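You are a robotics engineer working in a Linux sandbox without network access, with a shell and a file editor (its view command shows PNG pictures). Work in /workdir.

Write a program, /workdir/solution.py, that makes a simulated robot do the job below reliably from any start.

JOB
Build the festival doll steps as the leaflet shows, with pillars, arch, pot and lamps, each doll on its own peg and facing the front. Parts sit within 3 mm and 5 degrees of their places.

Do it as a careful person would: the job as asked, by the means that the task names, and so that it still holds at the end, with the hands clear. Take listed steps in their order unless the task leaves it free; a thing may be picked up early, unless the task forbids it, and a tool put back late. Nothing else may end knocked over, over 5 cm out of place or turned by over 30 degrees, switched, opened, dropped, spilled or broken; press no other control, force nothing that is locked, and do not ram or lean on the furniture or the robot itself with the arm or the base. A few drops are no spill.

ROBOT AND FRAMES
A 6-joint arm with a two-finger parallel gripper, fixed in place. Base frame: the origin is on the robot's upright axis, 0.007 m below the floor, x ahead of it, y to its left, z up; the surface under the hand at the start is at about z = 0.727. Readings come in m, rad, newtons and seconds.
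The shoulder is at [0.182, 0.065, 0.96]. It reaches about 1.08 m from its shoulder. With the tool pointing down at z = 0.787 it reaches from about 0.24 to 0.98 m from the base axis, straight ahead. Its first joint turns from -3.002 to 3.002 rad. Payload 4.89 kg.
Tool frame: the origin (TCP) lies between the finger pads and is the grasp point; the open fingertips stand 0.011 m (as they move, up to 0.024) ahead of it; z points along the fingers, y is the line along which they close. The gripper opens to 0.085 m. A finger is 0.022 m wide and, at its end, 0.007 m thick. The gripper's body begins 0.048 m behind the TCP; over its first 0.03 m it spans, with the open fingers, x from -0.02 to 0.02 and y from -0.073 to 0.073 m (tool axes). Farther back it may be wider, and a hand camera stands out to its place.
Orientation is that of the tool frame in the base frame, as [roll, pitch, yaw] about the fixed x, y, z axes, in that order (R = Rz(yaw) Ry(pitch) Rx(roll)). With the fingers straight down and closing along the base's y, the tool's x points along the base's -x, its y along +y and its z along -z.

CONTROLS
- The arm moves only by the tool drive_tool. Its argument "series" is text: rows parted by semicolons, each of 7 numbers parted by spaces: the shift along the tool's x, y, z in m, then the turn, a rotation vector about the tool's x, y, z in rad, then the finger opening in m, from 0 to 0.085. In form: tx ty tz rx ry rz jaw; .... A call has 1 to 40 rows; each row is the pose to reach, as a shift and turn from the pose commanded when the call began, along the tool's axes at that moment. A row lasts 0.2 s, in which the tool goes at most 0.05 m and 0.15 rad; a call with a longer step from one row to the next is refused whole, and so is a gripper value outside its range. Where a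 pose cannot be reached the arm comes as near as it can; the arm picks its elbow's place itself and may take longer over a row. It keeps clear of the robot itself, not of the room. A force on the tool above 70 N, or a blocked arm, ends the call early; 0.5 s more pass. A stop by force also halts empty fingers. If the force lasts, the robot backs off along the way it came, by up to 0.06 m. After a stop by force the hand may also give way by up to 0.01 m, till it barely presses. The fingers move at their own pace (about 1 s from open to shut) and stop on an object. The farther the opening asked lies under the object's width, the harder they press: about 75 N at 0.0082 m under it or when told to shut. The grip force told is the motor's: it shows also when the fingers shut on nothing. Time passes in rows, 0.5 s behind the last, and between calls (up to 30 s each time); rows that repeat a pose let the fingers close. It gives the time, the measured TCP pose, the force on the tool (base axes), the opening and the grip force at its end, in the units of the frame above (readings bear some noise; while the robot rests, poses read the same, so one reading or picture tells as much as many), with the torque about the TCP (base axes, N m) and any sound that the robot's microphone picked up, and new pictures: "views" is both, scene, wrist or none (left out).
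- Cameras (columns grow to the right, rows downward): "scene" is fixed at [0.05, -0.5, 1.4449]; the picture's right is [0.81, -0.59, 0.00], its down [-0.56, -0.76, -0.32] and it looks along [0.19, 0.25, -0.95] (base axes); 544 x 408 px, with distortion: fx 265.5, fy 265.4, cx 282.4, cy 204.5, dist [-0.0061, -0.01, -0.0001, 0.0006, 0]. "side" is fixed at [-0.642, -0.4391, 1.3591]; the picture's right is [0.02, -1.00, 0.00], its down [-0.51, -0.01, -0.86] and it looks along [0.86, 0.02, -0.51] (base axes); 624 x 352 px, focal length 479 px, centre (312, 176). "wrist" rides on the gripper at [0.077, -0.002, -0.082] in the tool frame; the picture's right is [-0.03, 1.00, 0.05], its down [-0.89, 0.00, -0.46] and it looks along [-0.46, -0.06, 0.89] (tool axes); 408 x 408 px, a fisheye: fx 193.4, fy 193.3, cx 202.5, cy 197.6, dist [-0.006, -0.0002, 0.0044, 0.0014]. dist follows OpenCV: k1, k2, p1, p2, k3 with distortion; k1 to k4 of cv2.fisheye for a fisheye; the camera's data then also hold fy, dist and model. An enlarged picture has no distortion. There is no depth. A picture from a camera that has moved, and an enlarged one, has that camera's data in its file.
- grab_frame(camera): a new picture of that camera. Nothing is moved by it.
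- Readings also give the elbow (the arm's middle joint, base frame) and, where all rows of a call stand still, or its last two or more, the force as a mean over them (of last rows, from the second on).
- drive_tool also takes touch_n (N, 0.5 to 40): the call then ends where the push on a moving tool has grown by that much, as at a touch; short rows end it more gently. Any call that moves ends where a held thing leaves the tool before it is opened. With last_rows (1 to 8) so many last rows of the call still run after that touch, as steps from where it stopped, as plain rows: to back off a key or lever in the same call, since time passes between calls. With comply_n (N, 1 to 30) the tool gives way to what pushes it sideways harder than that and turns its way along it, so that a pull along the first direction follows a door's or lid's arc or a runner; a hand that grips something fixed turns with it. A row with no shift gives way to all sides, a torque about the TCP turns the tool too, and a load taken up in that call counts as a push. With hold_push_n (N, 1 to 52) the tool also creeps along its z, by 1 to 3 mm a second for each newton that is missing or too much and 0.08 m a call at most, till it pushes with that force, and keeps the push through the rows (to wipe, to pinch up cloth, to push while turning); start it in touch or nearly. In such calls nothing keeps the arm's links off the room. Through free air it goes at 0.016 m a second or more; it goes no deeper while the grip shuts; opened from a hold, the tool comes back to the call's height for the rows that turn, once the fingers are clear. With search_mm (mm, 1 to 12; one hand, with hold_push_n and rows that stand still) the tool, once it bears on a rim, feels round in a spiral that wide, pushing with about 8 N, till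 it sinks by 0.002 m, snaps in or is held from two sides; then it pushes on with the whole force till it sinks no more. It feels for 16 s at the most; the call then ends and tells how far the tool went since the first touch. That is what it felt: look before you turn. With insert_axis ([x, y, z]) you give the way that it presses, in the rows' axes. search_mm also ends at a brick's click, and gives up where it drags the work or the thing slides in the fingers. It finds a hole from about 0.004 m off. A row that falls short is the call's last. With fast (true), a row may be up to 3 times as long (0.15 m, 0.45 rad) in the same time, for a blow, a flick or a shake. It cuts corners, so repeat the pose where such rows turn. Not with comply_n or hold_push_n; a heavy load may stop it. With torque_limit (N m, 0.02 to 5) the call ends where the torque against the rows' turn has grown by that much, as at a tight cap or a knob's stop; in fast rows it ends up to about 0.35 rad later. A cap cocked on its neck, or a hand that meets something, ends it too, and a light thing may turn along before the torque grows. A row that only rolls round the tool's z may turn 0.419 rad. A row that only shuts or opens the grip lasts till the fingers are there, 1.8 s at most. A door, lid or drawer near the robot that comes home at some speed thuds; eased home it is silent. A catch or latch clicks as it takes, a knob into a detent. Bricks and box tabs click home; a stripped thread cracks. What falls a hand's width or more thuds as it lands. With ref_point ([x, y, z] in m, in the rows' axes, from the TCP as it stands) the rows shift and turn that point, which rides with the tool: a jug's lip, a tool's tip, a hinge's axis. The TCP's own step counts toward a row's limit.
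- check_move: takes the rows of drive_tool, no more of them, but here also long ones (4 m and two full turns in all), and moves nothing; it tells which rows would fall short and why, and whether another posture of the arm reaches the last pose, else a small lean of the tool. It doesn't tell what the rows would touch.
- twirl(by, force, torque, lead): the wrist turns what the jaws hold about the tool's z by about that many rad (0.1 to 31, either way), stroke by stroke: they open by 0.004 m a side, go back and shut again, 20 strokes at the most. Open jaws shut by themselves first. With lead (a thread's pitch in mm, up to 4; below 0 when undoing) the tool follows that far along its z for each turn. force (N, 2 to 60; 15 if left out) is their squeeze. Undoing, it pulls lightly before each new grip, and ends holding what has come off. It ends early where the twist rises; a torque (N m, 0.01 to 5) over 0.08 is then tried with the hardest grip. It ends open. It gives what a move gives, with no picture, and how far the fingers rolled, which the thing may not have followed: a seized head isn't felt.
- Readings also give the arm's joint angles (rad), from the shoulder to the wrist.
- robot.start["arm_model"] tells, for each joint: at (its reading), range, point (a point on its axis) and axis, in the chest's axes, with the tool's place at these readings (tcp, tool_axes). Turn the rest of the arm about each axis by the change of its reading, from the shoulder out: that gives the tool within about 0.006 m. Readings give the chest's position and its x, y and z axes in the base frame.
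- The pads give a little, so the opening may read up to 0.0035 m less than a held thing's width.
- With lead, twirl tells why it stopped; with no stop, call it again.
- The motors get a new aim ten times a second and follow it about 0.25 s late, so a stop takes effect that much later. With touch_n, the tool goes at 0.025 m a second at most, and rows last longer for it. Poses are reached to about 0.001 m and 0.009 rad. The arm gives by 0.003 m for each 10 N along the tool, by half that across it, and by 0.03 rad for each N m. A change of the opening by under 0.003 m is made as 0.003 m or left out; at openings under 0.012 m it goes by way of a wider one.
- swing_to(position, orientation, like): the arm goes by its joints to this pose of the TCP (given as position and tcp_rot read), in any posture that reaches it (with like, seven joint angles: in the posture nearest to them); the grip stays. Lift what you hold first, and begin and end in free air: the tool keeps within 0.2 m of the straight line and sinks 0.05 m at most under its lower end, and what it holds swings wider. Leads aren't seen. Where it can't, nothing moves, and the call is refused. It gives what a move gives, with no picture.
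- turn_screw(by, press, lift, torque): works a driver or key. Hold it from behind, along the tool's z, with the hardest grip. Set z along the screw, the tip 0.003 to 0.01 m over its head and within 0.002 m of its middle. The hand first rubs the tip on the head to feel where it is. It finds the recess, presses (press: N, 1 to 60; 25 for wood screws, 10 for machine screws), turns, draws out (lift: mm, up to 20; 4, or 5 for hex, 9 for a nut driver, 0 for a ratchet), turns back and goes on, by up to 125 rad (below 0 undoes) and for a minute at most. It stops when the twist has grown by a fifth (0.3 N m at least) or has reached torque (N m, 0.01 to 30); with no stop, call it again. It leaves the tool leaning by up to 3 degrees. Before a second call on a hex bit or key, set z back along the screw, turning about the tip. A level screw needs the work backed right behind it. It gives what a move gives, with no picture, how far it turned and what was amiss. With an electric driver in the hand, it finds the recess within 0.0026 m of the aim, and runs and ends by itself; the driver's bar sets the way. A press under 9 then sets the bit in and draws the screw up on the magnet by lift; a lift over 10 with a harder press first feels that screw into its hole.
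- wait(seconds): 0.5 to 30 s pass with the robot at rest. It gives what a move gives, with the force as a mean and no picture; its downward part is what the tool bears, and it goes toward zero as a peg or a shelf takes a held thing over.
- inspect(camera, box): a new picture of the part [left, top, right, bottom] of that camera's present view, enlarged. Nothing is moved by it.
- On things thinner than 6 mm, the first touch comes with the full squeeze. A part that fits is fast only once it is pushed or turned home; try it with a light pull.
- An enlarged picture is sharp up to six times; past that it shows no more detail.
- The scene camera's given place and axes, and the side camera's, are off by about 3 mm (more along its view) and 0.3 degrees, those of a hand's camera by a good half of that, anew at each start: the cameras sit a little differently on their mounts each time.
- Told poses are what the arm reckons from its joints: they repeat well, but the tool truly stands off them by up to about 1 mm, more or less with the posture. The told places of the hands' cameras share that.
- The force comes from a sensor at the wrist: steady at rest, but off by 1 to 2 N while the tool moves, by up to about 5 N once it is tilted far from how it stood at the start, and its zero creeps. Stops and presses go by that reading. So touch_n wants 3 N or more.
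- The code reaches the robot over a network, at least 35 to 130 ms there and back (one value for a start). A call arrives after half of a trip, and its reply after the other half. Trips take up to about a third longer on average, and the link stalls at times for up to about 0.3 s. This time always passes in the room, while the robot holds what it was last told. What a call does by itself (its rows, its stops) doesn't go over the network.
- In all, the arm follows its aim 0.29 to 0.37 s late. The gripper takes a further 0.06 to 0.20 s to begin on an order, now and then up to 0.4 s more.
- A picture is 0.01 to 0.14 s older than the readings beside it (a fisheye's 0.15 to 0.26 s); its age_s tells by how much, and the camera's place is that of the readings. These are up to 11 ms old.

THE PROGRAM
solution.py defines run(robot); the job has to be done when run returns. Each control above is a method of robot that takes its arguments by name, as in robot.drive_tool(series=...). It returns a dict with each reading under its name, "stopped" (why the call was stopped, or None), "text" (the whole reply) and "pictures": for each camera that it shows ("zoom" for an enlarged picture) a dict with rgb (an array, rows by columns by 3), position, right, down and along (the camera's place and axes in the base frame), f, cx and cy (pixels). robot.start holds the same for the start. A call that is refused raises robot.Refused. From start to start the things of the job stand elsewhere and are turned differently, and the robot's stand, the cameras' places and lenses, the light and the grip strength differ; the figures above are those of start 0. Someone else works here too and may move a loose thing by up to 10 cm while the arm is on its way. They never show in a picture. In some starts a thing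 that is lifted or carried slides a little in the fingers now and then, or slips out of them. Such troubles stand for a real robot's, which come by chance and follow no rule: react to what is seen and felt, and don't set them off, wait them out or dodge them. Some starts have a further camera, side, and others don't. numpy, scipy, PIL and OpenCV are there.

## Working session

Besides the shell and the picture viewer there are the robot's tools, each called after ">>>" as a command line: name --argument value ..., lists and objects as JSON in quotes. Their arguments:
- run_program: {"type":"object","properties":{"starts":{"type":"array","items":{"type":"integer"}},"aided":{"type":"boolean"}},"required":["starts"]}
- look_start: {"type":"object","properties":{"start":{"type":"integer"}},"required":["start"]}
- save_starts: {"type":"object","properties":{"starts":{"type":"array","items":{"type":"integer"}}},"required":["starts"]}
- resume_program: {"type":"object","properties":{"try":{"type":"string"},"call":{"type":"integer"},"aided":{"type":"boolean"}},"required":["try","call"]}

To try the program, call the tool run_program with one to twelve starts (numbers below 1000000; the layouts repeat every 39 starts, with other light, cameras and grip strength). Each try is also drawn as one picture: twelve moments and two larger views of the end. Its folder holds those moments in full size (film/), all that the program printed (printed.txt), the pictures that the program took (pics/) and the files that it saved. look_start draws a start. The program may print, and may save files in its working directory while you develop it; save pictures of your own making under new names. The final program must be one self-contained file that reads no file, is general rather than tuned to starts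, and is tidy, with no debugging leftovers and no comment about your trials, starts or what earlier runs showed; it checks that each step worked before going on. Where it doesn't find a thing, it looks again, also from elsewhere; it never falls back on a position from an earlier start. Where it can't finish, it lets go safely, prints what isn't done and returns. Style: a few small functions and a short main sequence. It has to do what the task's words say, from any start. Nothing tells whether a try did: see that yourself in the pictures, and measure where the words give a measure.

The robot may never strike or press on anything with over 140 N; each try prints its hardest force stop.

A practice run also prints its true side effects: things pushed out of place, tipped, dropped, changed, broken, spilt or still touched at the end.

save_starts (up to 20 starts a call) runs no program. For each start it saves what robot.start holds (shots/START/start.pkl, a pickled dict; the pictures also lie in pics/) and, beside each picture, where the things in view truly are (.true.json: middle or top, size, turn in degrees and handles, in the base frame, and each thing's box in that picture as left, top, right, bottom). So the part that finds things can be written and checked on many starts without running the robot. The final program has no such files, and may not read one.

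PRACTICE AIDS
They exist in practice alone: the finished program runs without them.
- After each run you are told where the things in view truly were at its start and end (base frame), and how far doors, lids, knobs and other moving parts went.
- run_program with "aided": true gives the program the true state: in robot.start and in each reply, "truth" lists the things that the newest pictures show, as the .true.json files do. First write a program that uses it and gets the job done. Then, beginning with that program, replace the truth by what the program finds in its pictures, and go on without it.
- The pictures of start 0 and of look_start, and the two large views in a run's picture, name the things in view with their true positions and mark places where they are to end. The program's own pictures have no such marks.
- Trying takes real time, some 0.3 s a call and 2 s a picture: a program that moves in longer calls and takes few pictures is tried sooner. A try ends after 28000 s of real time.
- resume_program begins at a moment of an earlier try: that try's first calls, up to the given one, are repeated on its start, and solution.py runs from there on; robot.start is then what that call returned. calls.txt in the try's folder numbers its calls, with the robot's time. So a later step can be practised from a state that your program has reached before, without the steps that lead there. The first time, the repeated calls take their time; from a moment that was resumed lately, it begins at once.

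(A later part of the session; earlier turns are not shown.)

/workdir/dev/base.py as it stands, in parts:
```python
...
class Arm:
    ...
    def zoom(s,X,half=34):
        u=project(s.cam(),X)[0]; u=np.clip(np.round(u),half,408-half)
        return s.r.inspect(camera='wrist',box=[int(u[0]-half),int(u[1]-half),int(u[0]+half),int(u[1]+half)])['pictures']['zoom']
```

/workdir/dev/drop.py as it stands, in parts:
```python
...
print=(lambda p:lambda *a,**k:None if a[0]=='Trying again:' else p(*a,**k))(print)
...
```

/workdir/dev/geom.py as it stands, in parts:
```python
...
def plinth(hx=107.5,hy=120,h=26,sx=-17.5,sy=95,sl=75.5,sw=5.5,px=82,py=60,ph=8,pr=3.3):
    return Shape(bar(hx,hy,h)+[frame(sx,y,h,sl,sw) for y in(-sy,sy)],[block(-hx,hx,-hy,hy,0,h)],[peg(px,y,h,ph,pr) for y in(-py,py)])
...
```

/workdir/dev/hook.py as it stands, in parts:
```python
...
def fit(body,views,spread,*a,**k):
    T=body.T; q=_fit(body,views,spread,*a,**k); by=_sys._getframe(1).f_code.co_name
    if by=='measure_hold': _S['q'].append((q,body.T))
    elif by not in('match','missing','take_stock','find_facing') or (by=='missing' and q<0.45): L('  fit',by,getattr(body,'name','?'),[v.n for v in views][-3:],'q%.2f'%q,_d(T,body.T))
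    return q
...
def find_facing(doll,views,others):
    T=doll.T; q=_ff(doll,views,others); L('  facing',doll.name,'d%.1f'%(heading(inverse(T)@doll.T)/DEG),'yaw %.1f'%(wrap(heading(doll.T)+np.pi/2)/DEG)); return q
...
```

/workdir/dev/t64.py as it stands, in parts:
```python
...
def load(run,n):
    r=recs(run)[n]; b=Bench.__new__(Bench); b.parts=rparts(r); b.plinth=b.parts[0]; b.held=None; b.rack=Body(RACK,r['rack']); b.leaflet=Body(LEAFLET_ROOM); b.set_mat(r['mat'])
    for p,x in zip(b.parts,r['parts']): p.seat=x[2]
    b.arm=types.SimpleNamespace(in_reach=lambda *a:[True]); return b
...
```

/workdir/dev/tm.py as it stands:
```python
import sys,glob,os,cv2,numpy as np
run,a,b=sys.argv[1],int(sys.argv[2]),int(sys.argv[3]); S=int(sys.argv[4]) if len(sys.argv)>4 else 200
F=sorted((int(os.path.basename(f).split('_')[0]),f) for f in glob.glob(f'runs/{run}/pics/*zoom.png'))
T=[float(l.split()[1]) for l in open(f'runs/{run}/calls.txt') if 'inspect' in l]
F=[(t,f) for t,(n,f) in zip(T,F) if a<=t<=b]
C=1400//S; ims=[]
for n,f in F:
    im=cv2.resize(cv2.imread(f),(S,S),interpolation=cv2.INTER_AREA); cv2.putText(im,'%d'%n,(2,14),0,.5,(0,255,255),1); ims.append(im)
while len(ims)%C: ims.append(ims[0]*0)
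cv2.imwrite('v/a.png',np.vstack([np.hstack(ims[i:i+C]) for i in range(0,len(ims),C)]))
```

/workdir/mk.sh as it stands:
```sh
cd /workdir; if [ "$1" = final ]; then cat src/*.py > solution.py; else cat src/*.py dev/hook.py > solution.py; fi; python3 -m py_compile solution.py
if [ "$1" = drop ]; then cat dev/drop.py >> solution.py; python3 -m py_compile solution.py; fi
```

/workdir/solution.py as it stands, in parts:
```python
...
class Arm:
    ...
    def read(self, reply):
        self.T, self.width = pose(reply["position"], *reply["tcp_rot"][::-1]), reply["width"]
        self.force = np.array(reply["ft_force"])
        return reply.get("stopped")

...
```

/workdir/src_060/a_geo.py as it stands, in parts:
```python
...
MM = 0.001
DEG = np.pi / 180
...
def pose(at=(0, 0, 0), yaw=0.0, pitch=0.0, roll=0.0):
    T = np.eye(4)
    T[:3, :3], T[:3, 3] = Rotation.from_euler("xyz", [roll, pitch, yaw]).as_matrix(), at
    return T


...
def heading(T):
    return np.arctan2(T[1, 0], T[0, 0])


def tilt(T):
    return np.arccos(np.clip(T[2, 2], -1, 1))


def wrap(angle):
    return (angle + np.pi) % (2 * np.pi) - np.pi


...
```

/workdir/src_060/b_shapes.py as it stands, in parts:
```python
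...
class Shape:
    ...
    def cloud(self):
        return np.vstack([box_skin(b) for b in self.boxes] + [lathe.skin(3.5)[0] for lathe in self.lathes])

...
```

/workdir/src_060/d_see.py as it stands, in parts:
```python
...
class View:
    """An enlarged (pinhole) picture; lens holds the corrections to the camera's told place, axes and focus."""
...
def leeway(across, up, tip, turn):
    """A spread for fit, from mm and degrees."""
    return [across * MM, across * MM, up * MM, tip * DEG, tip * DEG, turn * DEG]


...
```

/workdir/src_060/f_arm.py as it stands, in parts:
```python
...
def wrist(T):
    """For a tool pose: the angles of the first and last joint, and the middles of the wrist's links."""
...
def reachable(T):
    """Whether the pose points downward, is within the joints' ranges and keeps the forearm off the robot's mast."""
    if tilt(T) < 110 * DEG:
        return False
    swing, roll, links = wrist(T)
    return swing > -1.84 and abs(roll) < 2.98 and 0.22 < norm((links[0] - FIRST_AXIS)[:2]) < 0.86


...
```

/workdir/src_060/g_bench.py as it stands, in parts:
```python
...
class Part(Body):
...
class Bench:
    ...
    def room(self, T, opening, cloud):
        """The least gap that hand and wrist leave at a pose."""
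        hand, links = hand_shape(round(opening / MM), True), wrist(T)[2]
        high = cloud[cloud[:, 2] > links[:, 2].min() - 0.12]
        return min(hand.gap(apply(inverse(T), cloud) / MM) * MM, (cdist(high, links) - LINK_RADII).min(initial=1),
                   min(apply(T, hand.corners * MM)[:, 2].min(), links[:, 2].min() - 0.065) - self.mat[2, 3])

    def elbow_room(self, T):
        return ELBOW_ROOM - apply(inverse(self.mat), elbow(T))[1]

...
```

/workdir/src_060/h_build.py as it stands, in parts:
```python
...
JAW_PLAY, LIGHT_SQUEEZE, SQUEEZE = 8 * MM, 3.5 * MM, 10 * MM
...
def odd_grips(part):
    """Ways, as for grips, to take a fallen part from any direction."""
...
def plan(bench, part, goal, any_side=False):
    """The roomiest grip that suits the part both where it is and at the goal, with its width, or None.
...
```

```bash
cd /workdir && cat > dev/t69.py <<'EOF'
from dev.t64 import *
b=load('061_start251',190); p=[p for p in b.parts if p.name=='red'][0]; arch=[p for p in b.parts if p.name=='arch'][0]; seat=p.T
h=heading(b.plinth.T); print(h/DEG)
p.T=pose((0.495,-0.359,0.741),h-8*DEG,72*DEG)@pose((0,0,-0.0318),np.pi)
print(p.T.round(2)); cl=b.cloud(p)
for g,w,c in odd_grips(p):
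    best=[]
    for yaw in range(0,360,10):
        T=p.T@pose(yaw=yaw*DEG)@g
        if abs(T[2,1])<0.6 and tilt(T)>110*DEG:
            best.append((round(b.room(T,w+JAW_PLAY,cl)/MM,1),bool(reachable(T)),round(wrist(T)[1],2),round(b.elbow_room(T),2),yaw))
    if best and max(best)[0]>0: print(round(w/MM),g[:3,2].round(2),round(c/MM),[tuple(map(float,x)) for x in sorted(best)[-2:]])
print('plan',plan(b,p,p.T,any_side=True) is not None)
p.T=seat; print('under arch',plan(b,p,seat) is not None); arch.T=pose((2,2,2)); r=plan(b,p,seat); print('arch off',r and (heading(r[0])/DEG,b.room(seat@r[0],r[1]+JAW_PLAY,b.cloud(p))))
EOF
./py dev/t69.py
```

```text
136.38968861501021
[[ 0.19  0.78 -0.59  0.51]
 [-0.24  0.62  0.75 -0.38]
 [ 0.95  0.    0.31  0.73]
 [ 0.    0.    0.    1.  ]]
plan False
under arch False
arch off (np.float64(50.00000000000001), np.float64(0.009112138003592186))
```

```bash
cd /workdir && sed -i 's/^print(p.T.round(2)); cl=/b.leaflet.T=pose((3,3,0)); cl=/' dev/t69.py && ./py dev/t69.py | cut -c1-150
```

```text
136.38968861501021
24 [ 0.91 -0.    0.42] -16 [(-2.9, 1.0, 0.1, 0.5, 190.0), (0.8, 1.0, -0.02, 0.5, 180.0)]
24 [ 0.91 -0.    0.42] -12 [(-1.4, 1.0, 0.1, 0.5, 190.0), (2.2, 1.0, -0.02, 0.5, 180.0)]
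24 [ 0.91 -0.    0.42] -9 [(-0.4, 1.0, 0.1, 0.5, 190.0), (3.3, 1.0, -0.02, 0.5, 180.0)]
24 [ 0.91 -0.    0.42] -6 [(0.7, 1.0, 0.1, 0.5, 190.0), (4.4, 1.0, -0.02, 0.5, 180.0)]
24 [ 0.64 -0.    0.77] -16 [(-3.5, 1.0, 0.14, 0.56, 190.0), (0.2, 1.0, -0.01, 0.57, 180.0)]
24 [ 0.64 -0.    0.77] -12 [(-2.7, 1.0, 0.14, 0.57, 190.0), (0.9, 1.0, -0.01, 0.57, 180.0)]
24 [ 0.64 -0.    0.77] -9 [(-2.2, 1.0, 0.14, 0.57, 190.0), (1.5, 1.0, -0.01, 0.57, 180.0)]
24 [ 0.64 -0.    0.77] -6 [(-1.6, 1.0, 0.14, 0.57, 190.0), (2.0, 1.0, -0.01, 0.57, 180.0)]
24 [-0.91 -0.    0.42] -16 [(-2.9, 0.0, 3.01, 0.51, 350.0), (0.8, 0.0, 3.13, 0.5, 0.0)]
24 [-0.91 -0.    0.42] -12 [(-1.4, 0.0, 3.01, 0.51, 350.0), (2.2, 0.0, 3.13, 0.5, 0.0)]
24 [-0.91 -0.    0.42] -9 [(-0.4, 0.0, 3.01, 0.51, 350.0), (3.3, 0.0, 3.13, 0.5, 0.0)]
24 [-0.91 -0.    0.42] -6 [(0.7, 0.0, 3.01, 0.51, 350.0), (4.4, 0.0, 3.13, 0.5, 0.0)]
plan True
under arch False
arch off (np.float64(50.00000000000001), np.float64(0.009112138003592186))
```

View /workdir/runs/060_start251/film/11_1477s.png

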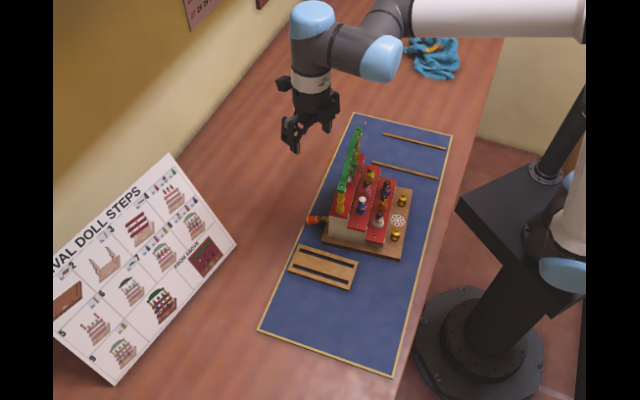

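```bash
cd /workdir && sh mk.sh final && cmp solution.py final_060.py && cat > dev/fin.py <<'EOF'
import sys,glob,os,cv2,numpy as np
ims=[]; S=170
for d in sorted(glob.glob(f'runs/{sys.argv[1]}_*')):
    if 'are built' not in open(d+'/printed.txt').read(): continue
    F=[f for n,f in sorted((int(os.path.basename(f).split('_')[0]),f) for f in glob.glob(d+'/pics/*zoom.png'))][-24:]
    for k in (2,5,6,10):
        im=cv2.resize(cv2.imread(F[k]),(S,S),interpolation=cv2.INTER_AREA)[::-1,::-1].copy(); cv2.putText(im,d.split('start')[1],(2,14),0,.5,(0,255,255),1); ims.append(im)
while len(ims)%8: ims.append(ims[0]*0)
cv2.imwrite('v/a.png',np.vstack([np.hstack(ims[i:i+8]) for i in range(0,len(ims),8)]))
EOF
./py dev/fin.py 060
```

```text
(no output)
```

View /workdir/v/a.png

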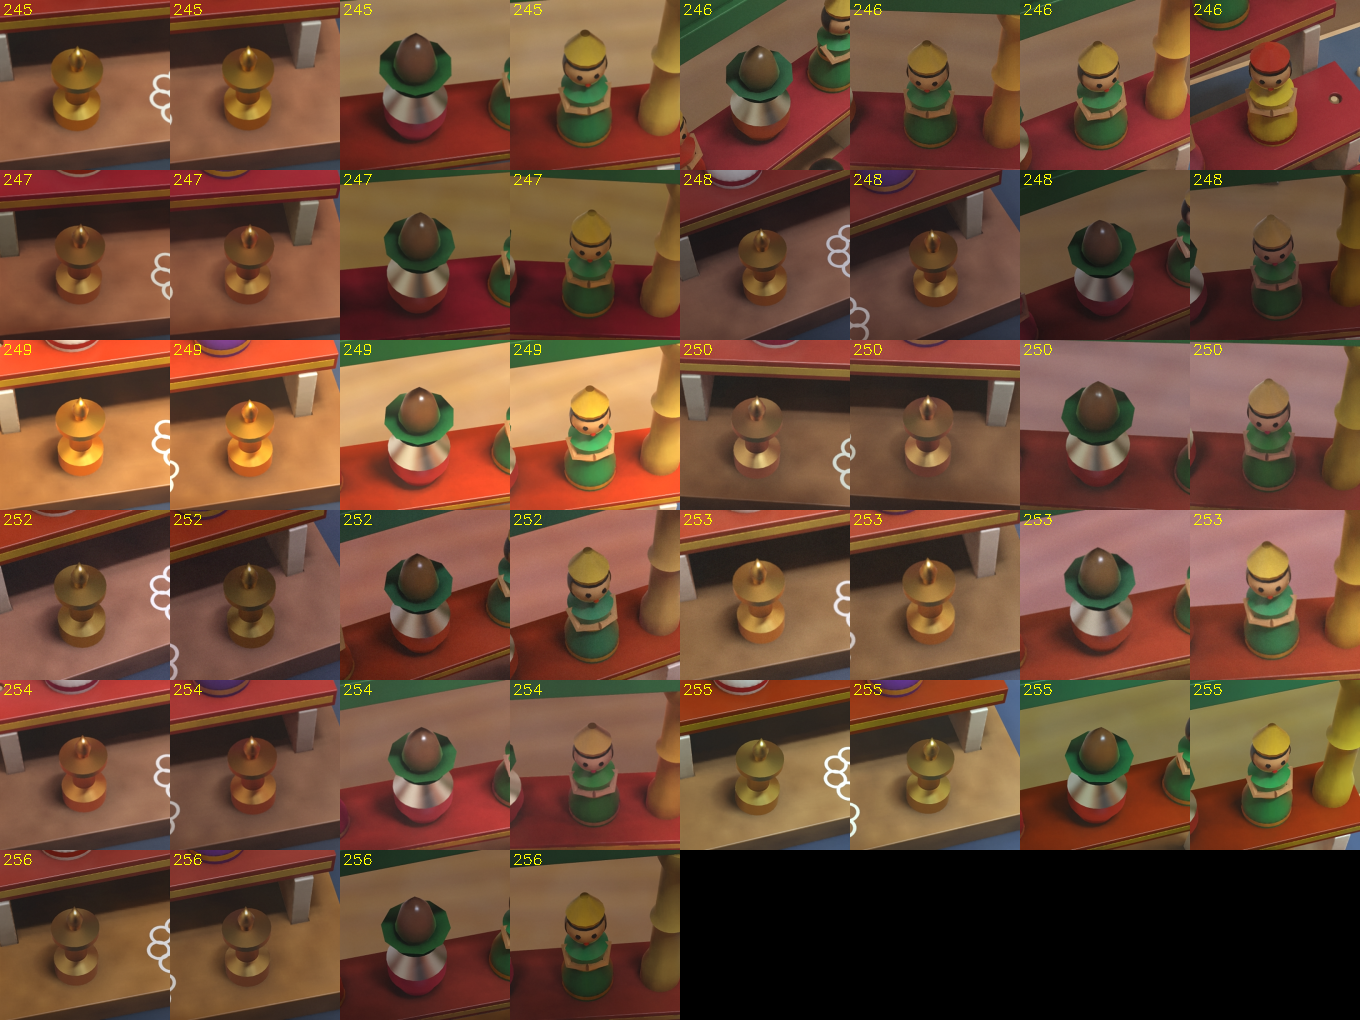

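```bash
cd /workdir && ./py dev/tm.py 060_start246 1170 1330 175
```

```text
(no output)
```

View /workdir/v/a.png

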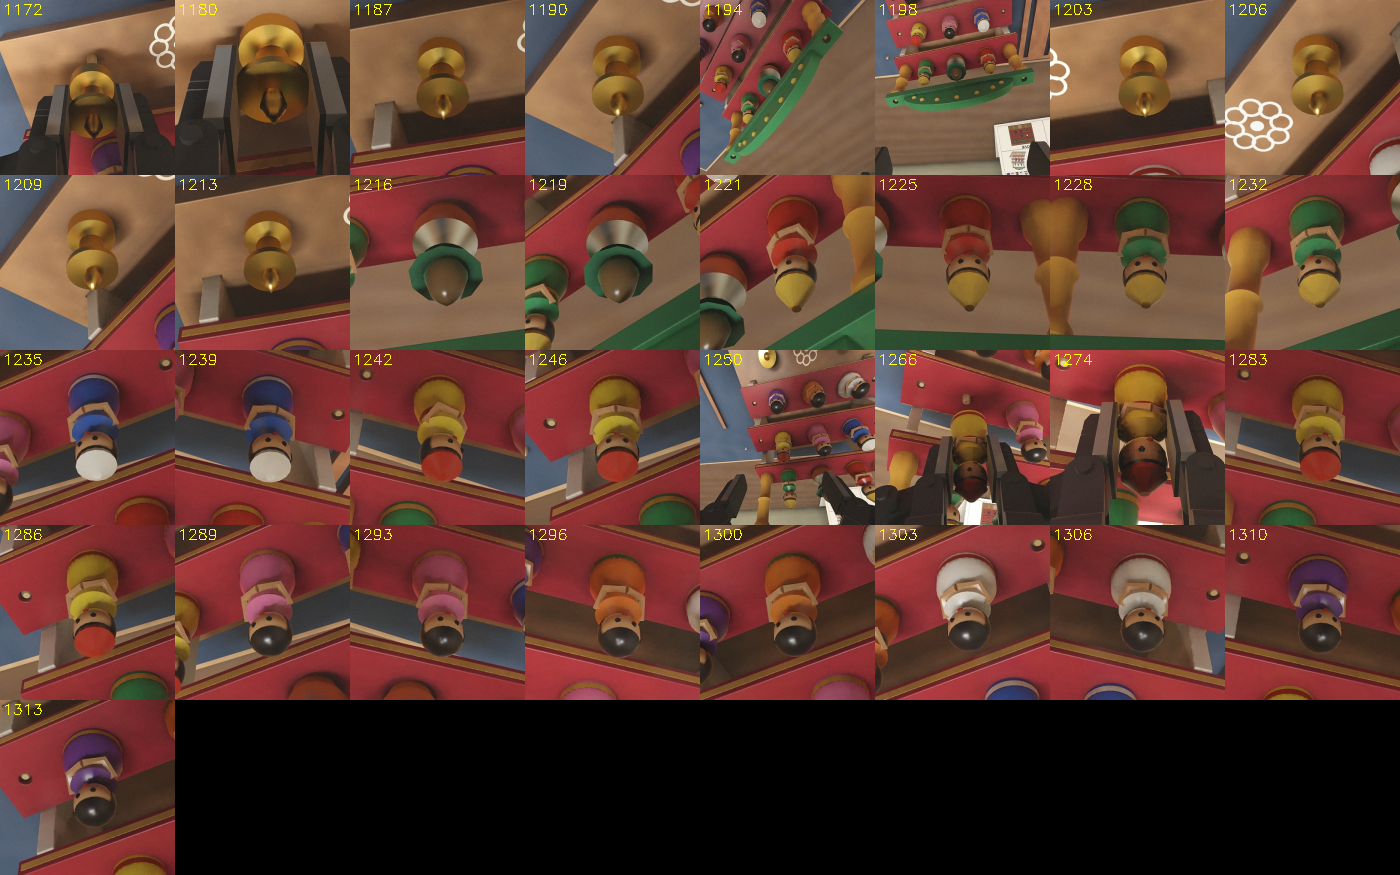

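```bash
cd /workdir && grep inspect runs/060_start246/calls.txt | awk '$2>800 && $2<1260 {printf "%s:%d ", $1, $2}'; cat > solution.py <<'EOF'
def run(robot):
    pass
EOF
./py dev/tm.py 060_start246 820 1100 140; cat runs/060_start246/pics/$(ls runs/060_start246/pics | grep zoom.json | tail -1) | tr -d '\n ' | cut -c1-400
```

```text
477:802 485:819 493:834 496:838 501:841 510:860 514:868 519:876 522:880 525:884 528:889 533:893 541:911 548:925 553:933 556:937 559:942 562:947 567:951 575:969 581:980 586:988 589:991 592:995 595:999 600:1004 607:1022 612:1031 617:1038 620:1042 623:1047 626:1053 631:1057 638:1074 642:1082 647:1090 650:1093 653:1098 656:1102 661:1106 669:1124 674:1133 679:1141 682:1144 685:1148 688:1151 693:1156 700:1172 704:1180 709:1187 712:1190 715:1194 718:1198 721:1203 724:1206 727:1209 730:1213 733:1216 736:1219 739:1221 742:1225 745:1228 748:1232 751:1235 754:1239 757:1242 760:1246 765:1250 {"position":[0.2622,-0.2186,1.0017],"right":[0.8909,0.4541,0.0094],"down":[0.3878,-0.7715,0.5044],"along":[0.2363,-0.4458,-0.8634],"f":1178.6,"cx":202.6,"cy":-4.8,"age_s":0.175}
```

View /workdir/v/a.png

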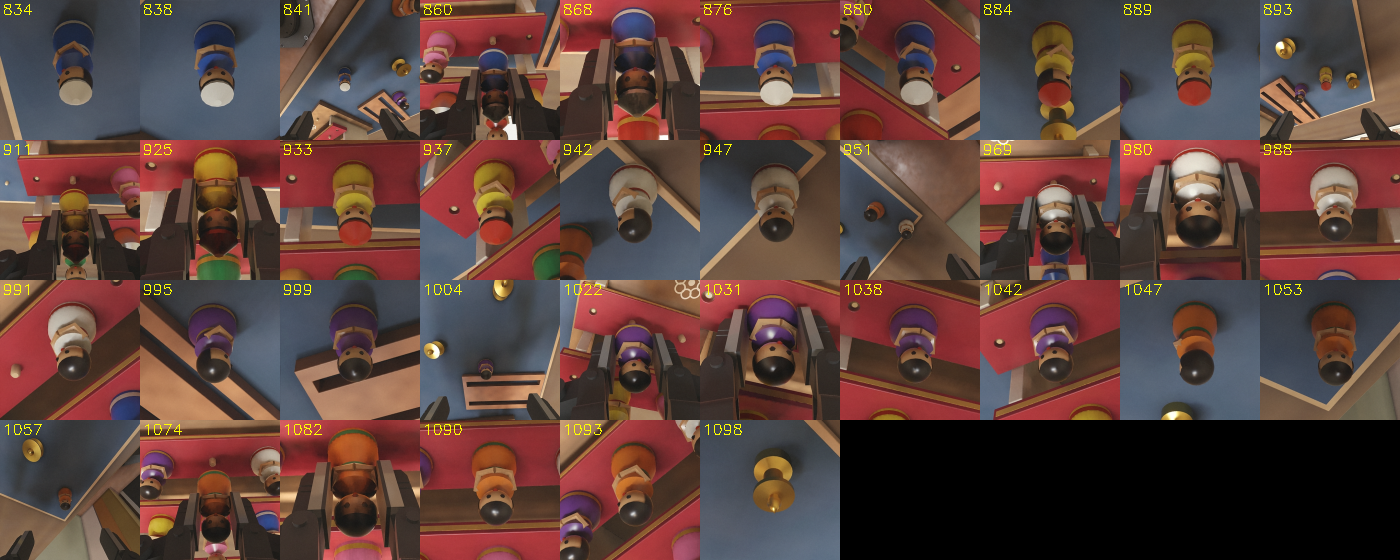

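```bash
cd /workdir && sh mk.sh final && cat > dev/t70.py <<'EOF'
from dev.show import *
import os
run='060_start246'
F=sorted((int(os.path.basename(f).split('_')[0]),f) for f in glob.glob(f'runs/{run}/pics/*zoom.png'))
T=[int(float(l.split()[1])) for l in open(f'runs/{run}/calls.txt') if 'inspect' in l]; F={t:f for t,(n,f) in zip(T,F)}
def V(t):
    p=json.load(open(F[t][:-3]+'json')); p['rgb']=cv2.imread(F[t])[...,::-1]; return View(p)
for ts in((933,),(937,),(933,937),(1242,),(1246,),(1242,1246),(1283,),(1286,),(1283,1286)):
    v=[V(t) for t in ts]; p=Part('yellow',pose((0.374,-0.382,0.8335)),0.995*MM); q=fit(p,v,leeway(3,3,1,0),6*MM); find_facing(p,v,[])
    print(ts,round(q,2),p.T[:3,3].round(4),'tilt %.1f yaw %.1f'%(tilt(p.T)/DEG,wrap(heading(p.T)+np.pi/2)/DEG))
EOF
./py dev/t70.py
```

```text
(933,) 0.88 [ 0.3759 -0.3813  0.832 ] tilt 0.3 yaw -127.0
(937,) 0.91 [ 0.3759 -0.3828  0.8317] tilt 0.1 yaw -127.7
(933, 937) 0.75 [ 0.3756 -0.3812  0.8328] tilt 0.4 yaw -127.5
(1242,) 0.91 [ 0.3754 -0.3816  0.8316] tilt 0.2 yaw -154.3
(1246,) 0.91 [ 0.3757 -0.3831  0.8318] tilt 0.1 yaw -155.2
(1242, 1246) 0.77 [ 0.3749 -0.3815  0.8327] tilt 0.5 yaw -154.8
(1283,) 0.89 [ 0.3759 -0.3815  0.8315] tilt 0.2 yaw -126.7
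(1286,) 0.89 [ 0.376  -0.3831  0.8316] tilt 0.2 yaw -126.0
(1283, 1286) 0.76 [ 0.375  -0.3813  0.8329] tilt 0.3 yaw -126.5
```

```bash
cd /workdir && cat > solution.py <<'EOF'
def run(robot):
    pass
EOF
cat > dev/tp.py <<'EOF'
import sys,glob,os,cv2,numpy as np
run=sys.argv[1]
F=sorted((int(os.path.basename(f).split('_')[0]),f) for f in glob.glob(f'runs/{run}/pics/*zoom.png'))
T=[int(float(l.split()[1])) for l in open(f'runs/{run}/calls.txt') if 'inspect' in l]; F={t:f for t,(n,f) in zip(T,F)}
cv2.imwrite('v/a.png',np.hstack([cv2.resize(cv2.imread(F[int(t)]),(400,400)) for t in sys.argv[2:]]))
EOF
./py dev/tp.py 060_start246 1022 1074 1124; sed -n 572,616p runs/060_start246/calls.txt | sed 's/ s drive_tool/d/;s/ s inspect/i/;s/ s check_move/c/' | tr '\n' ';'
```

```text
572 964.9d;573 965.1c;574 969.5d;575 969.6i;576 972.6d;577 974.0d;578 975.3d;579 976.7d;580 980.3d;581 980.4i;582 983.0d;583 985.2d;584 985.3c;585 987.9d;586 988.0i;587 988.3c;588 991.5d;589 991.6i;590 992.1c;591 995.5d;592 995.6i;593 996.0c;594 999.7d;595 999.9i;596 1001.2c;597 1001.3c;598 1001.4c;599 1004.0d;600 1004.1i;601 1006.3d;602 1012.1d;603 1014.1d;604 1016.4d;605 1016.7c;606 1022.1d;607 1022.2i;608 1025.2d;609 1026.5d;610 1027.9d;611 1031.4d;612 1031.5i;613 1033.9d;614 1036.1d;615 1036.2c;616 1038.8d;
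```

View /workdir/v/a.png

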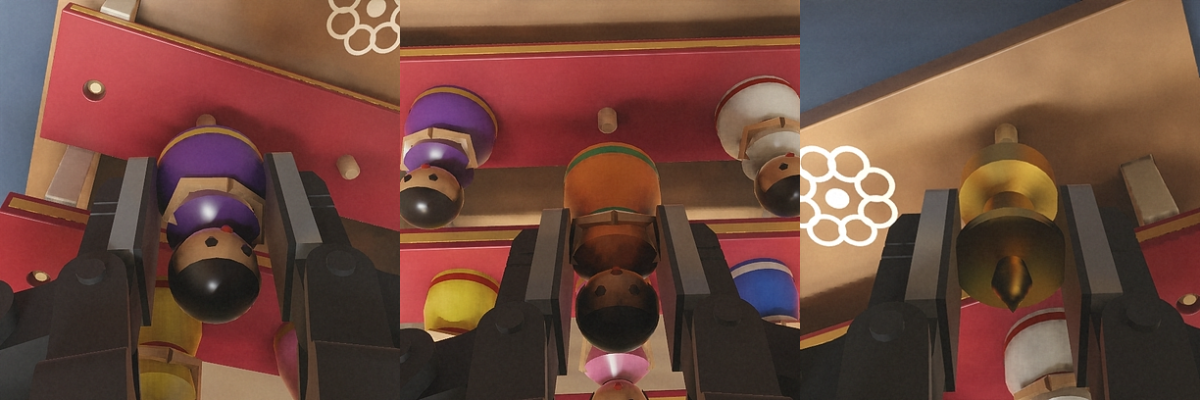

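>>> resume_program --try "060_start246" --call 610

```text
start 246: the program ran to its end; ended at 1028 s after 0 calls; force stops 0; side effects: golu purple is still touched; picture: runs/064_start246/film.png
truly, at the start (base frame, m): doll steps plinth middle [0.392, -0.326, 0.749], turned -126.0 degrees; white stepped side middle [0.555, -0.237, 0.811], turned 48.0 degrees; white stepped side middle [0.588, -0.2, 0.811], turned 48.0 degrees; red tread middle [0.106, -0.433, 0.753], turned 57.0 degrees; red tread middle [0.169, -0.47, 0.753], turned 51.0 degrees; red tread middle [0.243, -0.524, 0.753], turned 59.0 degrees; gold pillar middle [0.431, -0.116, 0.784], turned -82.0 degrees; gold pillar middle [0.421, -0.069, 0.784], turned 112.0 degrees; green arch middle [0.297, -0.591, 0.759], turned 48.0 degrees; white doll middle [0.553, 0.067, 0.761], turned -92.0 degrees; orange doll middle [0.517, 0.015, 0.764], turned -10.0 degrees; purple doll middle [0.583, -0.151, 0.761], turned 119.0 degrees; blue doll middle [0.672, -0.216, 0.766], turned -154.0 degrees; pink doll middle [0.585, -0.059, 0.765], turned 29.0 degrees; yellow doll middle [0.622, -0.092, 0.766], turned -158.0 degrees; red doll middle [0.69, -0.179, 0.77], turned -32.0 degrees
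truly, at the end (base frame, m): doll steps plinth middle [0.392, -0.326, 0.749], turned -126.0 degrees; white stepped side middle [0.35, -0.413, 0.816], turned -126.0 degrees; white stepped side middle [0.462, -0.261, 0.816], turned -126.0 degrees; red tread middle [0.366, -0.308, 0.793], turned 54.0 degrees; red tread middle [0.446, -0.367, 0.872], turned 54.0 degrees; red tread middle [0.406, -0.338, 0.832], turned 54.0 degrees; gold pillar middle [0.502, -0.291, 0.921], turned -102.0 degrees; gold pillar middle [0.391, -0.442, 0.921], turned 77.0 degrees; green arch middle [0.447, -0.366, 0.983], turned 53.0 degrees; white doll middle [0.399, -0.265, 0.818], turned -127.0 degrees; orange doll middle [0.517, 0.015, 0.764], turned -10.0 degrees; purple doll middle [0.334, -0.353, 0.83], turned -126.0 degrees; blue doll middle [0.438, -0.294, 0.863], turned -126.0 degrees; pink doll middle [0.406, -0.337, 0.862], turned -126.0 degrees; yellow doll middle [0.374, -0.381, 0.863], turned -127.0 degrees; red doll middle [0.479, -0.323, 0.906], turned -125.0 degrees
```

>>> resume_program --try "060_start246" --call 640

```text
start 246: the program ran to its end; ended at 1079 s after 0 calls; force stops 0; side effects: golu orange is still touched; picture: runs/065_start246/film.png
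truly, at the start (base frame, m): doll steps plinth middle [0.392, -0.326, 0.749], turned -126.0 degrees; white stepped side middle [0.555, -0.237, 0.811], turned 48.0 degrees; white stepped side middle [0.588, -0.2, 0.811], turned 48.0 degrees; red tread middle [0.106, -0.433, 0.753], turned 57.0 degrees; red tread middle [0.169, -0.47, 0.753], turned 51.0 degrees; red tread middle [0.243, -0.524, 0.753], turned 59.0 degrees; gold pillar middle [0.431, -0.116, 0.784], turned -82.0 degrees; gold pillar middle [0.421, -0.069, 0.784], turned 112.0 degrees; green arch middle [0.297, -0.591, 0.759], turned 48.0 degrees; white doll middle [0.553, 0.067, 0.761], turned -92.0 degrees; orange doll middle [0.517, 0.015, 0.764], turned -10.0 degrees; purple doll middle [0.583, -0.151, 0.761], turned 119.0 degrees; blue doll middle [0.672, -0.216, 0.766], turned -154.0 degrees; pink doll middle [0.585, -0.059, 0.765], turned 29.0 degrees; yellow doll middle [0.622, -0.092, 0.766], turned -158.0 degrees; red doll middle [0.69, -0.179, 0.77], turned -32.0 degrees
truly, at the end (base frame, m): doll steps plinth middle [0.392, -0.326, 0.749], turned -126.0 degrees; white stepped side middle [0.35, -0.413, 0.816], turned -126.0 degrees; white stepped side middle [0.462, -0.261, 0.816], turned -126.0 degrees; red tread middle [0.366, -0.308, 0.793], turned 54.0 degrees; red tread middle [0.446, -0.367, 0.872], turned 54.0 degrees; red tread middle [0.406, -0.337, 0.832], turned 53.0 degrees; gold pillar middle [0.502, -0.291, 0.921], turned -102.0 degrees; gold pillar middle [0.391, -0.442, 0.921], turned 77.0 degrees; green arch middle [0.447, -0.366, 0.983], turned 53.0 degrees; white doll middle [0.399, -0.265, 0.818], turned -127.0 degrees; orange doll middle [0.366, -0.308,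 0.833], turned -127.0 degrees; purple doll middle [0.334, -0.353, 0.818], turned -126.0 degrees; blue doll middle [0.438, -0.294, 0.863], turned -126.0 degrees; pink doll middle [0.406, -0.337, 0.862], turned -126.0 degrees; yellow doll middle [0.373, -0.382, 0.863], turned -155.0 degrees; red doll middle [0.479, -0.323, 0.906], turned -125.0 degrees
```

```bash
cd /workdir && wc -l solution.py final_060.py && diff -rq src src_060; ls runs | tail -4
```

```text
    2 solution.py
 1520 final_060.py
 1522 total
062_start251
063_start251
064_start246
065_start246
```

>>> resume_program --try "060_start246" --call 612

```text
start 246: the program ran to its end; ended at 1032 s after 0 calls; force stops 0; side effects: golu purple is still touched; picture: runs/066_start246/film.png
truly, at the start (base frame, m): doll steps plinth middle [0.392, -0.326, 0.749], turned -126.0 degrees; white stepped side middle [0.555, -0.237, 0.811], turned 48.0 degrees; white stepped side middle [0.588, -0.2, 0.811], turned 48.0 degrees; red tread middle [0.106, -0.433, 0.753], turned 57.0 degrees; red tread middle [0.169, -0.47, 0.753], turned 51.0 degrees; red tread middle [0.243, -0.524, 0.753], turned 59.0 degrees; gold pillar middle [0.431, -0.116, 0.784], turned -82.0 degrees; gold pillar middle [0.421, -0.069, 0.784], turned 112.0 degrees; green arch middle [0.297, -0.591, 0.759], turned 48.0 degrees; white doll middle [0.553, 0.067, 0.761], turned -92.0 degrees; orange doll middle [0.517, 0.015, 0.764], turned -10.0 degrees; purple doll middle [0.583, -0.151, 0.761], turned 119.0 degrees; blue doll middle [0.672, -0.216, 0.766], turned -154.0 degrees; pink doll middle [0.585, -0.059, 0.765], turned 29.0 degrees; yellow doll middle [0.622, -0.092, 0.766], turned -158.0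 degrees; red doll middle [0.69, -0.179, 0.77], turned -32.0 degrees
truly, at the end (base frame, m): doll steps plinth middle [0.392, -0.326, 0.749], turned -126.0 degrees; white stepped side middle [0.35, -0.413, 0.816], turned -126.0 degrees; white stepped side middle [0.462, -0.261, 0.816], turned -126.0 degrees; red tread middle [0.366, -0.308, 0.793], turned 54.0 degrees; red tread middle [0.446, -0.367, 0.872], turned 54.0 degrees; red tread middle [0.406, -0.338, 0.832], turned 54.0 degrees; gold pillar middle [0.502, -0.291, 0.921], turned -102.0 degrees; gold pillar middle [0.391, -0.442, 0.921], turned 77.0 degrees; green arch middle [0.447, -0.366, 0.983], turned 53.0 degrees; white doll middle [0.399, -0.265, 0.818], turned -127.0 degrees; orange doll middle [0.517, 0.015, 0.764], turned -10.0 degrees; purple doll middle [0.334, -0.353, 0.818], turned -126.0 degrees; blue doll middle [0.438, -0.294, 0.863], turned -126.0 degrees; pink doll middle [0.406, -0.337, 0.862], turned -126.0 degrees; yellow doll middle [0.374, -0.381, 0.863], turned -127.0 degrees; red doll middle [0.479, -0.323, 0.906], turned -125.0 degrees
```

>>> resume_program --try "060_start246" --call 615

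```text
start 246: the program ran to its end; ended at 1036 s after 0 calls; force stops 0; side effects: none; picture: runs/067_start246/film.png
truly, at the start (base frame, m): doll steps plinth middle [0.392, -0.326, 0.749], turned -126.0 degrees; white stepped side middle [0.555, -0.237, 0.811], turned 48.0 degrees; white stepped side middle [0.588, -0.2, 0.811], turned 48.0 degrees; red tread middle [0.106, -0.433, 0.753], turned 57.0 degrees; red tread middle [0.169, -0.47, 0.753], turned 51.0 degrees; red tread middle [0.243, -0.524, 0.753], turned 59.0 degrees; gold pillar middle [0.431, -0.116, 0.784], turned -82.0 degrees; gold pillar middle [0.421, -0.069, 0.784], turned 112.0 degrees; green arch middle [0.297, -0.591, 0.759], turned 48.0 degrees; white doll middle [0.553, 0.067, 0.761], turned -92.0 degrees; orange doll middle [0.517, 0.015, 0.764], turned -10.0 degrees; purple doll middle [0.583, -0.151, 0.761], turned 119.0 degrees; blue doll middle [0.672, -0.216, 0.766], turned -154.0 degrees; pink doll middle [0.585, -0.059, 0.765], turned 29.0 degrees; yellow doll middle [0.622, -0.092, 0.766], turned -158.0 degrees; red doll middle [0.69, -0.179, 0.77], turned -32.0 degrees
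truly, at the end (base frame, m): doll steps plinth middle [0.392, -0.326, 0.749], turned -126.0 degrees; white stepped side middle [0.35, -0.413, 0.816], turned -126.0 degrees; white stepped side middle [0.462, -0.261, 0.816], turned -126.0 degrees; red tread middle [0.366, -0.308, 0.793], turned 54.0 degrees; red tread middle [0.446, -0.367, 0.872], turned 54.0 degrees; red tread middle [0.406, -0.337, 0.832], turned 53.0 degrees; gold pillar middle [0.502, -0.291, 0.921], turned -102.0 degrees; gold pillar middle [0.391, -0.442, 0.921], turned 77.0 degrees; green arch middle [0.447, -0.366, 0.983], turned 53.0 degrees; white doll middle [0.399, -0.265, 0.818], turned -127.0 degrees; orange doll middle [0.517, 0.015, 0.764], turned -10.0 degrees; purple doll middle [0.334, -0.353, 0.818], turned -126.0 degrees; blue doll middle [0.438, -0.294, 0.863], turned -126.0 degrees; pink doll middle [0.406, -0.337, 0.862], turned -126.0 degrees; yellow doll middle [0.373, -0.382, 0.863], turned -155.0 degrees; red doll middle [0.479, -0.323, 0.906], turned -125.0 degrees
```

```bash
cd /workdir && cat > solution.py <<'EOF'
def run(robot):
    def show(tag, r):
        t = [(x['name'][:6], x['centre'], x['yaw'], x['tilt']) for x in r['truth'] if 'yellow' in x['name']]
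        print(tag, r['position'][2], r['width'], r['ft_force'], t)
    print(robot.start.get('position'), robot.start.get('ft_force'), robot.start.get('width'))
    show('open', robot.drive_tool(series=';'.join(['0 0 0 0 0 0 0.0378'] * 3), views='both'))
    for k in range(4):
        show('up', robot.drive_tool(series=';'.join(['0 0 -0.015 0 0 0 0.0378'] * 2), views='both'))
EOF
```

```text
(no output)
```

>>> resume_program --try "060_start246" --call 612 --aided true

```text
start 246: the program ran to its end; ended at 1038 s after 5 calls; force stops 0; side effects: none; picture: runs/068_start246/film.png
truly, at the start (base frame, m): doll steps plinth middle [0.392, -0.326, 0.749], turned -126.0 degrees; white stepped side middle [0.555, -0.237, 0.811], turned 48.0 degrees; white stepped side middle [0.588, -0.2, 0.811], turned 48.0 degrees; red tread middle [0.106, -0.433, 0.753], turned 57.0 degrees; red tread middle [0.169, -0.47, 0.753], turned 51.0 degrees; red tread middle [0.243, -0.524, 0.753], turned 59.0 degrees; gold pillar middle [0.431, -0.116, 0.784], turned -82.0 degrees; gold pillar middle [0.421, -0.069, 0.784], turned 112.0 degrees; green arch middle [0.297, -0.591, 0.759], turned 48.0 degrees; white doll middle [0.553, 0.067, 0.761], turned -92.0 degrees; orange doll middle [0.517, 0.015, 0.764], turned -10.0 degrees; purple doll middle [0.583, -0.151, 0.761], turned 119.0 degrees; blue doll middle [0.672, -0.216, 0.766], turned -154.0 degrees; pink doll middle [0.585, -0.059, 0.765], turned 29.0 degrees; yellow doll middle [0.622, -0.092, 0.766], turned -158.0 degrees; red doll middle [0.69, -0.179, 0.77], turned -32.0 degrees
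truly, at the end (base frame, m): doll steps plinth middle [0.392, -0.326, 0.749], turned -126.0 degrees; white stepped side middle [0.35, -0.413, 0.816], turned -126.0 degrees; white stepped side middle [0.462, -0.261, 0.816], turned -126.0 degrees; red tread middle [0.366, -0.308, 0.793], turned 54.0 degrees; red tread middle [0.446, -0.367, 0.872], turned 54.0 degrees; red tread middle [0.406, -0.337, 0.832], turned 53.0 degrees; gold pillar middle [0.502, -0.291, 0.921], turned -102.0 degrees; gold pillar middle [0.391, -0.442, 0.921], turned 77.0 degrees; green arch middle [0.447, -0.366, 0.983], turned 53.0 degrees; white doll middle [0.399, -0.265, 0.818], turned -127.0 degrees; orange doll middle [0.517, 0.015, 0.764], turned -10.0 degrees; purple doll middle [0.334, -0.353, 0.818], turned -126.0 degrees; blue doll middle [0.438, -0.294, 0.863], turned -126.0 degrees; pink doll middle [0.406, -0.337, 0.862], turned -126.0 degrees; yellow doll middle [0.373, -0.381, 0.863], turned -155.0 degrees; red doll middle [0.479, -0.323, 0.906], turned -125.0 degrees
[0.3343, -0.3537, 0.823] [0.0, 0.3, 0.3] 0.0294
open 0.8229 0.0381 [0.2, 0.6, -0.1] [('yellow', [0.373, -0.381, 0.863], -155.0, 0)]
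up 0.8383 0.0381 [0.3, 0.1, -1.6] [('yellow', [0.373, -0.381, 0.863], -155.0, 0)]
up 0.8531 0.0381 [-0.6, 0.0, -0.5] [('yellow', [0.373, -0.381, 0.863], -155.0, 0)]
up 0.8679 0.0381 [-0.5, -0.3, -0.4] [('yellow', [0.373, -0.381, 0.863], -155.0, 0)]
up 0.8833 0.0381 [0.3, 0.3, -0.4] [('yellow', [0.373, -0.381, 0.863], -155.0, 0)]
```

```bash
cd /workdir && cat > solution.py <<'EOF'
def run(robot):
    def show(tag, r):
        t = [(x['name'][:6], x['centre'], x['yaw'], x['tilt']) for x in r['truth'] if 'yellow' in x['name']]
        print(tag, r['position'][2], r['width'], r['ft_force'], t)
    for w in (0.0198, 0.0198, 0.026, 0.0305, 0.034, 0.0378, 0.042):
        show(w, robot.drive_tool(series=';'.join(['0 0 0 0 0 0 %f' % w] * 3), views='both'))
EOF
```

```text
(no output)
```

>>> resume_program --try "060_start246" --call 612 --aided true

```text
start 246: the program ran to its end; ended at 1042 s after 7 calls; force stops 0; side effects: the hand isn't clear of golu purple; picture: runs/069_start246/film.png
truly, at the start (base frame, m): doll steps plinth middle [0.392, -0.326, 0.749], turned -126.0 degrees; white stepped side middle [0.555, -0.237, 0.811], turned 48.0 degrees; white stepped side middle [0.588, -0.2, 0.811], turned 48.0 degrees; red tread middle [0.106, -0.433, 0.753], turned 57.0 degrees; red tread middle [0.169, -0.47, 0.753], turned 51.0 degrees; red tread middle [0.243, -0.524, 0.753], turned 59.0 degrees; gold pillar middle [0.431, -0.116, 0.784], turned -82.0 degrees; gold pillar middle [0.421, -0.069, 0.784], turned 112.0 degrees; green arch middle [0.297, -0.591, 0.759], turned 48.0 degrees; white doll middle [0.553, 0.067, 0.761], turned -92.0 degrees; orange doll middle [0.517, 0.015, 0.764], turned -10.0 degrees; purple doll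 middle [0.583, -0.151, 0.761], turned 119.0 degrees; blue doll middle [0.672, -0.216, 0.766], turned -154.0 degrees; pink doll middle [0.585, -0.059, 0.765], turned 29.0 degrees; yellow doll middle [0.622, -0.092, 0.766], turned -158.0 degrees; red doll middle [0.69, -0.179, 0.77], turned -32.0 degrees
truly, at the end (base frame, m): doll steps plinth middle [0.392, -0.326, 0.749], turned -126.0 degrees; white stepped side middle [0.35, -0.413, 0.816], turned -126.0 degrees; white stepped side middle [0.462, -0.261, 0.816], turned -126.0 degrees; red tread middle [0.366, -0.308, 0.793], turned 54.0 degrees; red tread middle [0.446, -0.367, 0.872], turned 54.0 degrees; red tread middle [0.406, -0.337, 0.832], turned 53.0 degrees; gold pillar middle [0.502, -0.291, 0.921], turned -102.0 degrees; gold pillar middle [0.391, -0.442, 0.921], turned 77.0 degrees; green arch middle [0.447, -0.366, 0.983], turned 53.0 degrees; white doll middle [0.399, -0.265, 0.818], turned -127.0 degrees; orange doll middle [0.517, 0.015, 0.764], turned -10.0 degrees; purple doll middle [0.334, -0.353, 0.818], turned -126.0 degrees; blue doll middle [0.438, -0.294, 0.863], turned -126.0 degrees; pink doll middle [0.406, -0.337, 0.862], turned -126.0 degrees; yellow doll middle [0.373, -0.382, 0.863], turned -155.0 degrees; red doll middle [0.479, -0.323, 0.906], turned -125.0 degrees
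0.0198 0.823 0.0294 [0.2, 0.6, -0.6] [('yellow', [0.373, -0.382, 0.863], -155.0, 0)]
0.0198 0.823 0.0294 [0.2, 0.4, -0.2] [('yellow', [0.373, -0.382, 0.863], -155.0, 0)]
0.026 0.8229 0.0294 [0.3, 0.3, -0.4] [('yellow', [0.373, -0.382, 0.863], -155.0, 0)]
0.0305 0.8229 0.0304 [0.3, 0.4, -0.4] [('yellow', [0.373, -0.382, 0.863], -155.0, 0)]
0.034 0.823 0.0346 [0.2, 0.7, -0.3] [('yellow', [0.373, -0.382, 0.863], -155.0, 0)]
0.0378 0.823 0.0378 [0.3, 0.6, -0.5] [('yellow', [0.373, -0.382, 0.863], -155.0, 0)]
0.042 0.823 0.0422 [0.2, 0.4, -0.3] [('yellow', [0.373, -0.382, 0.863], -155.0, 0)]
```

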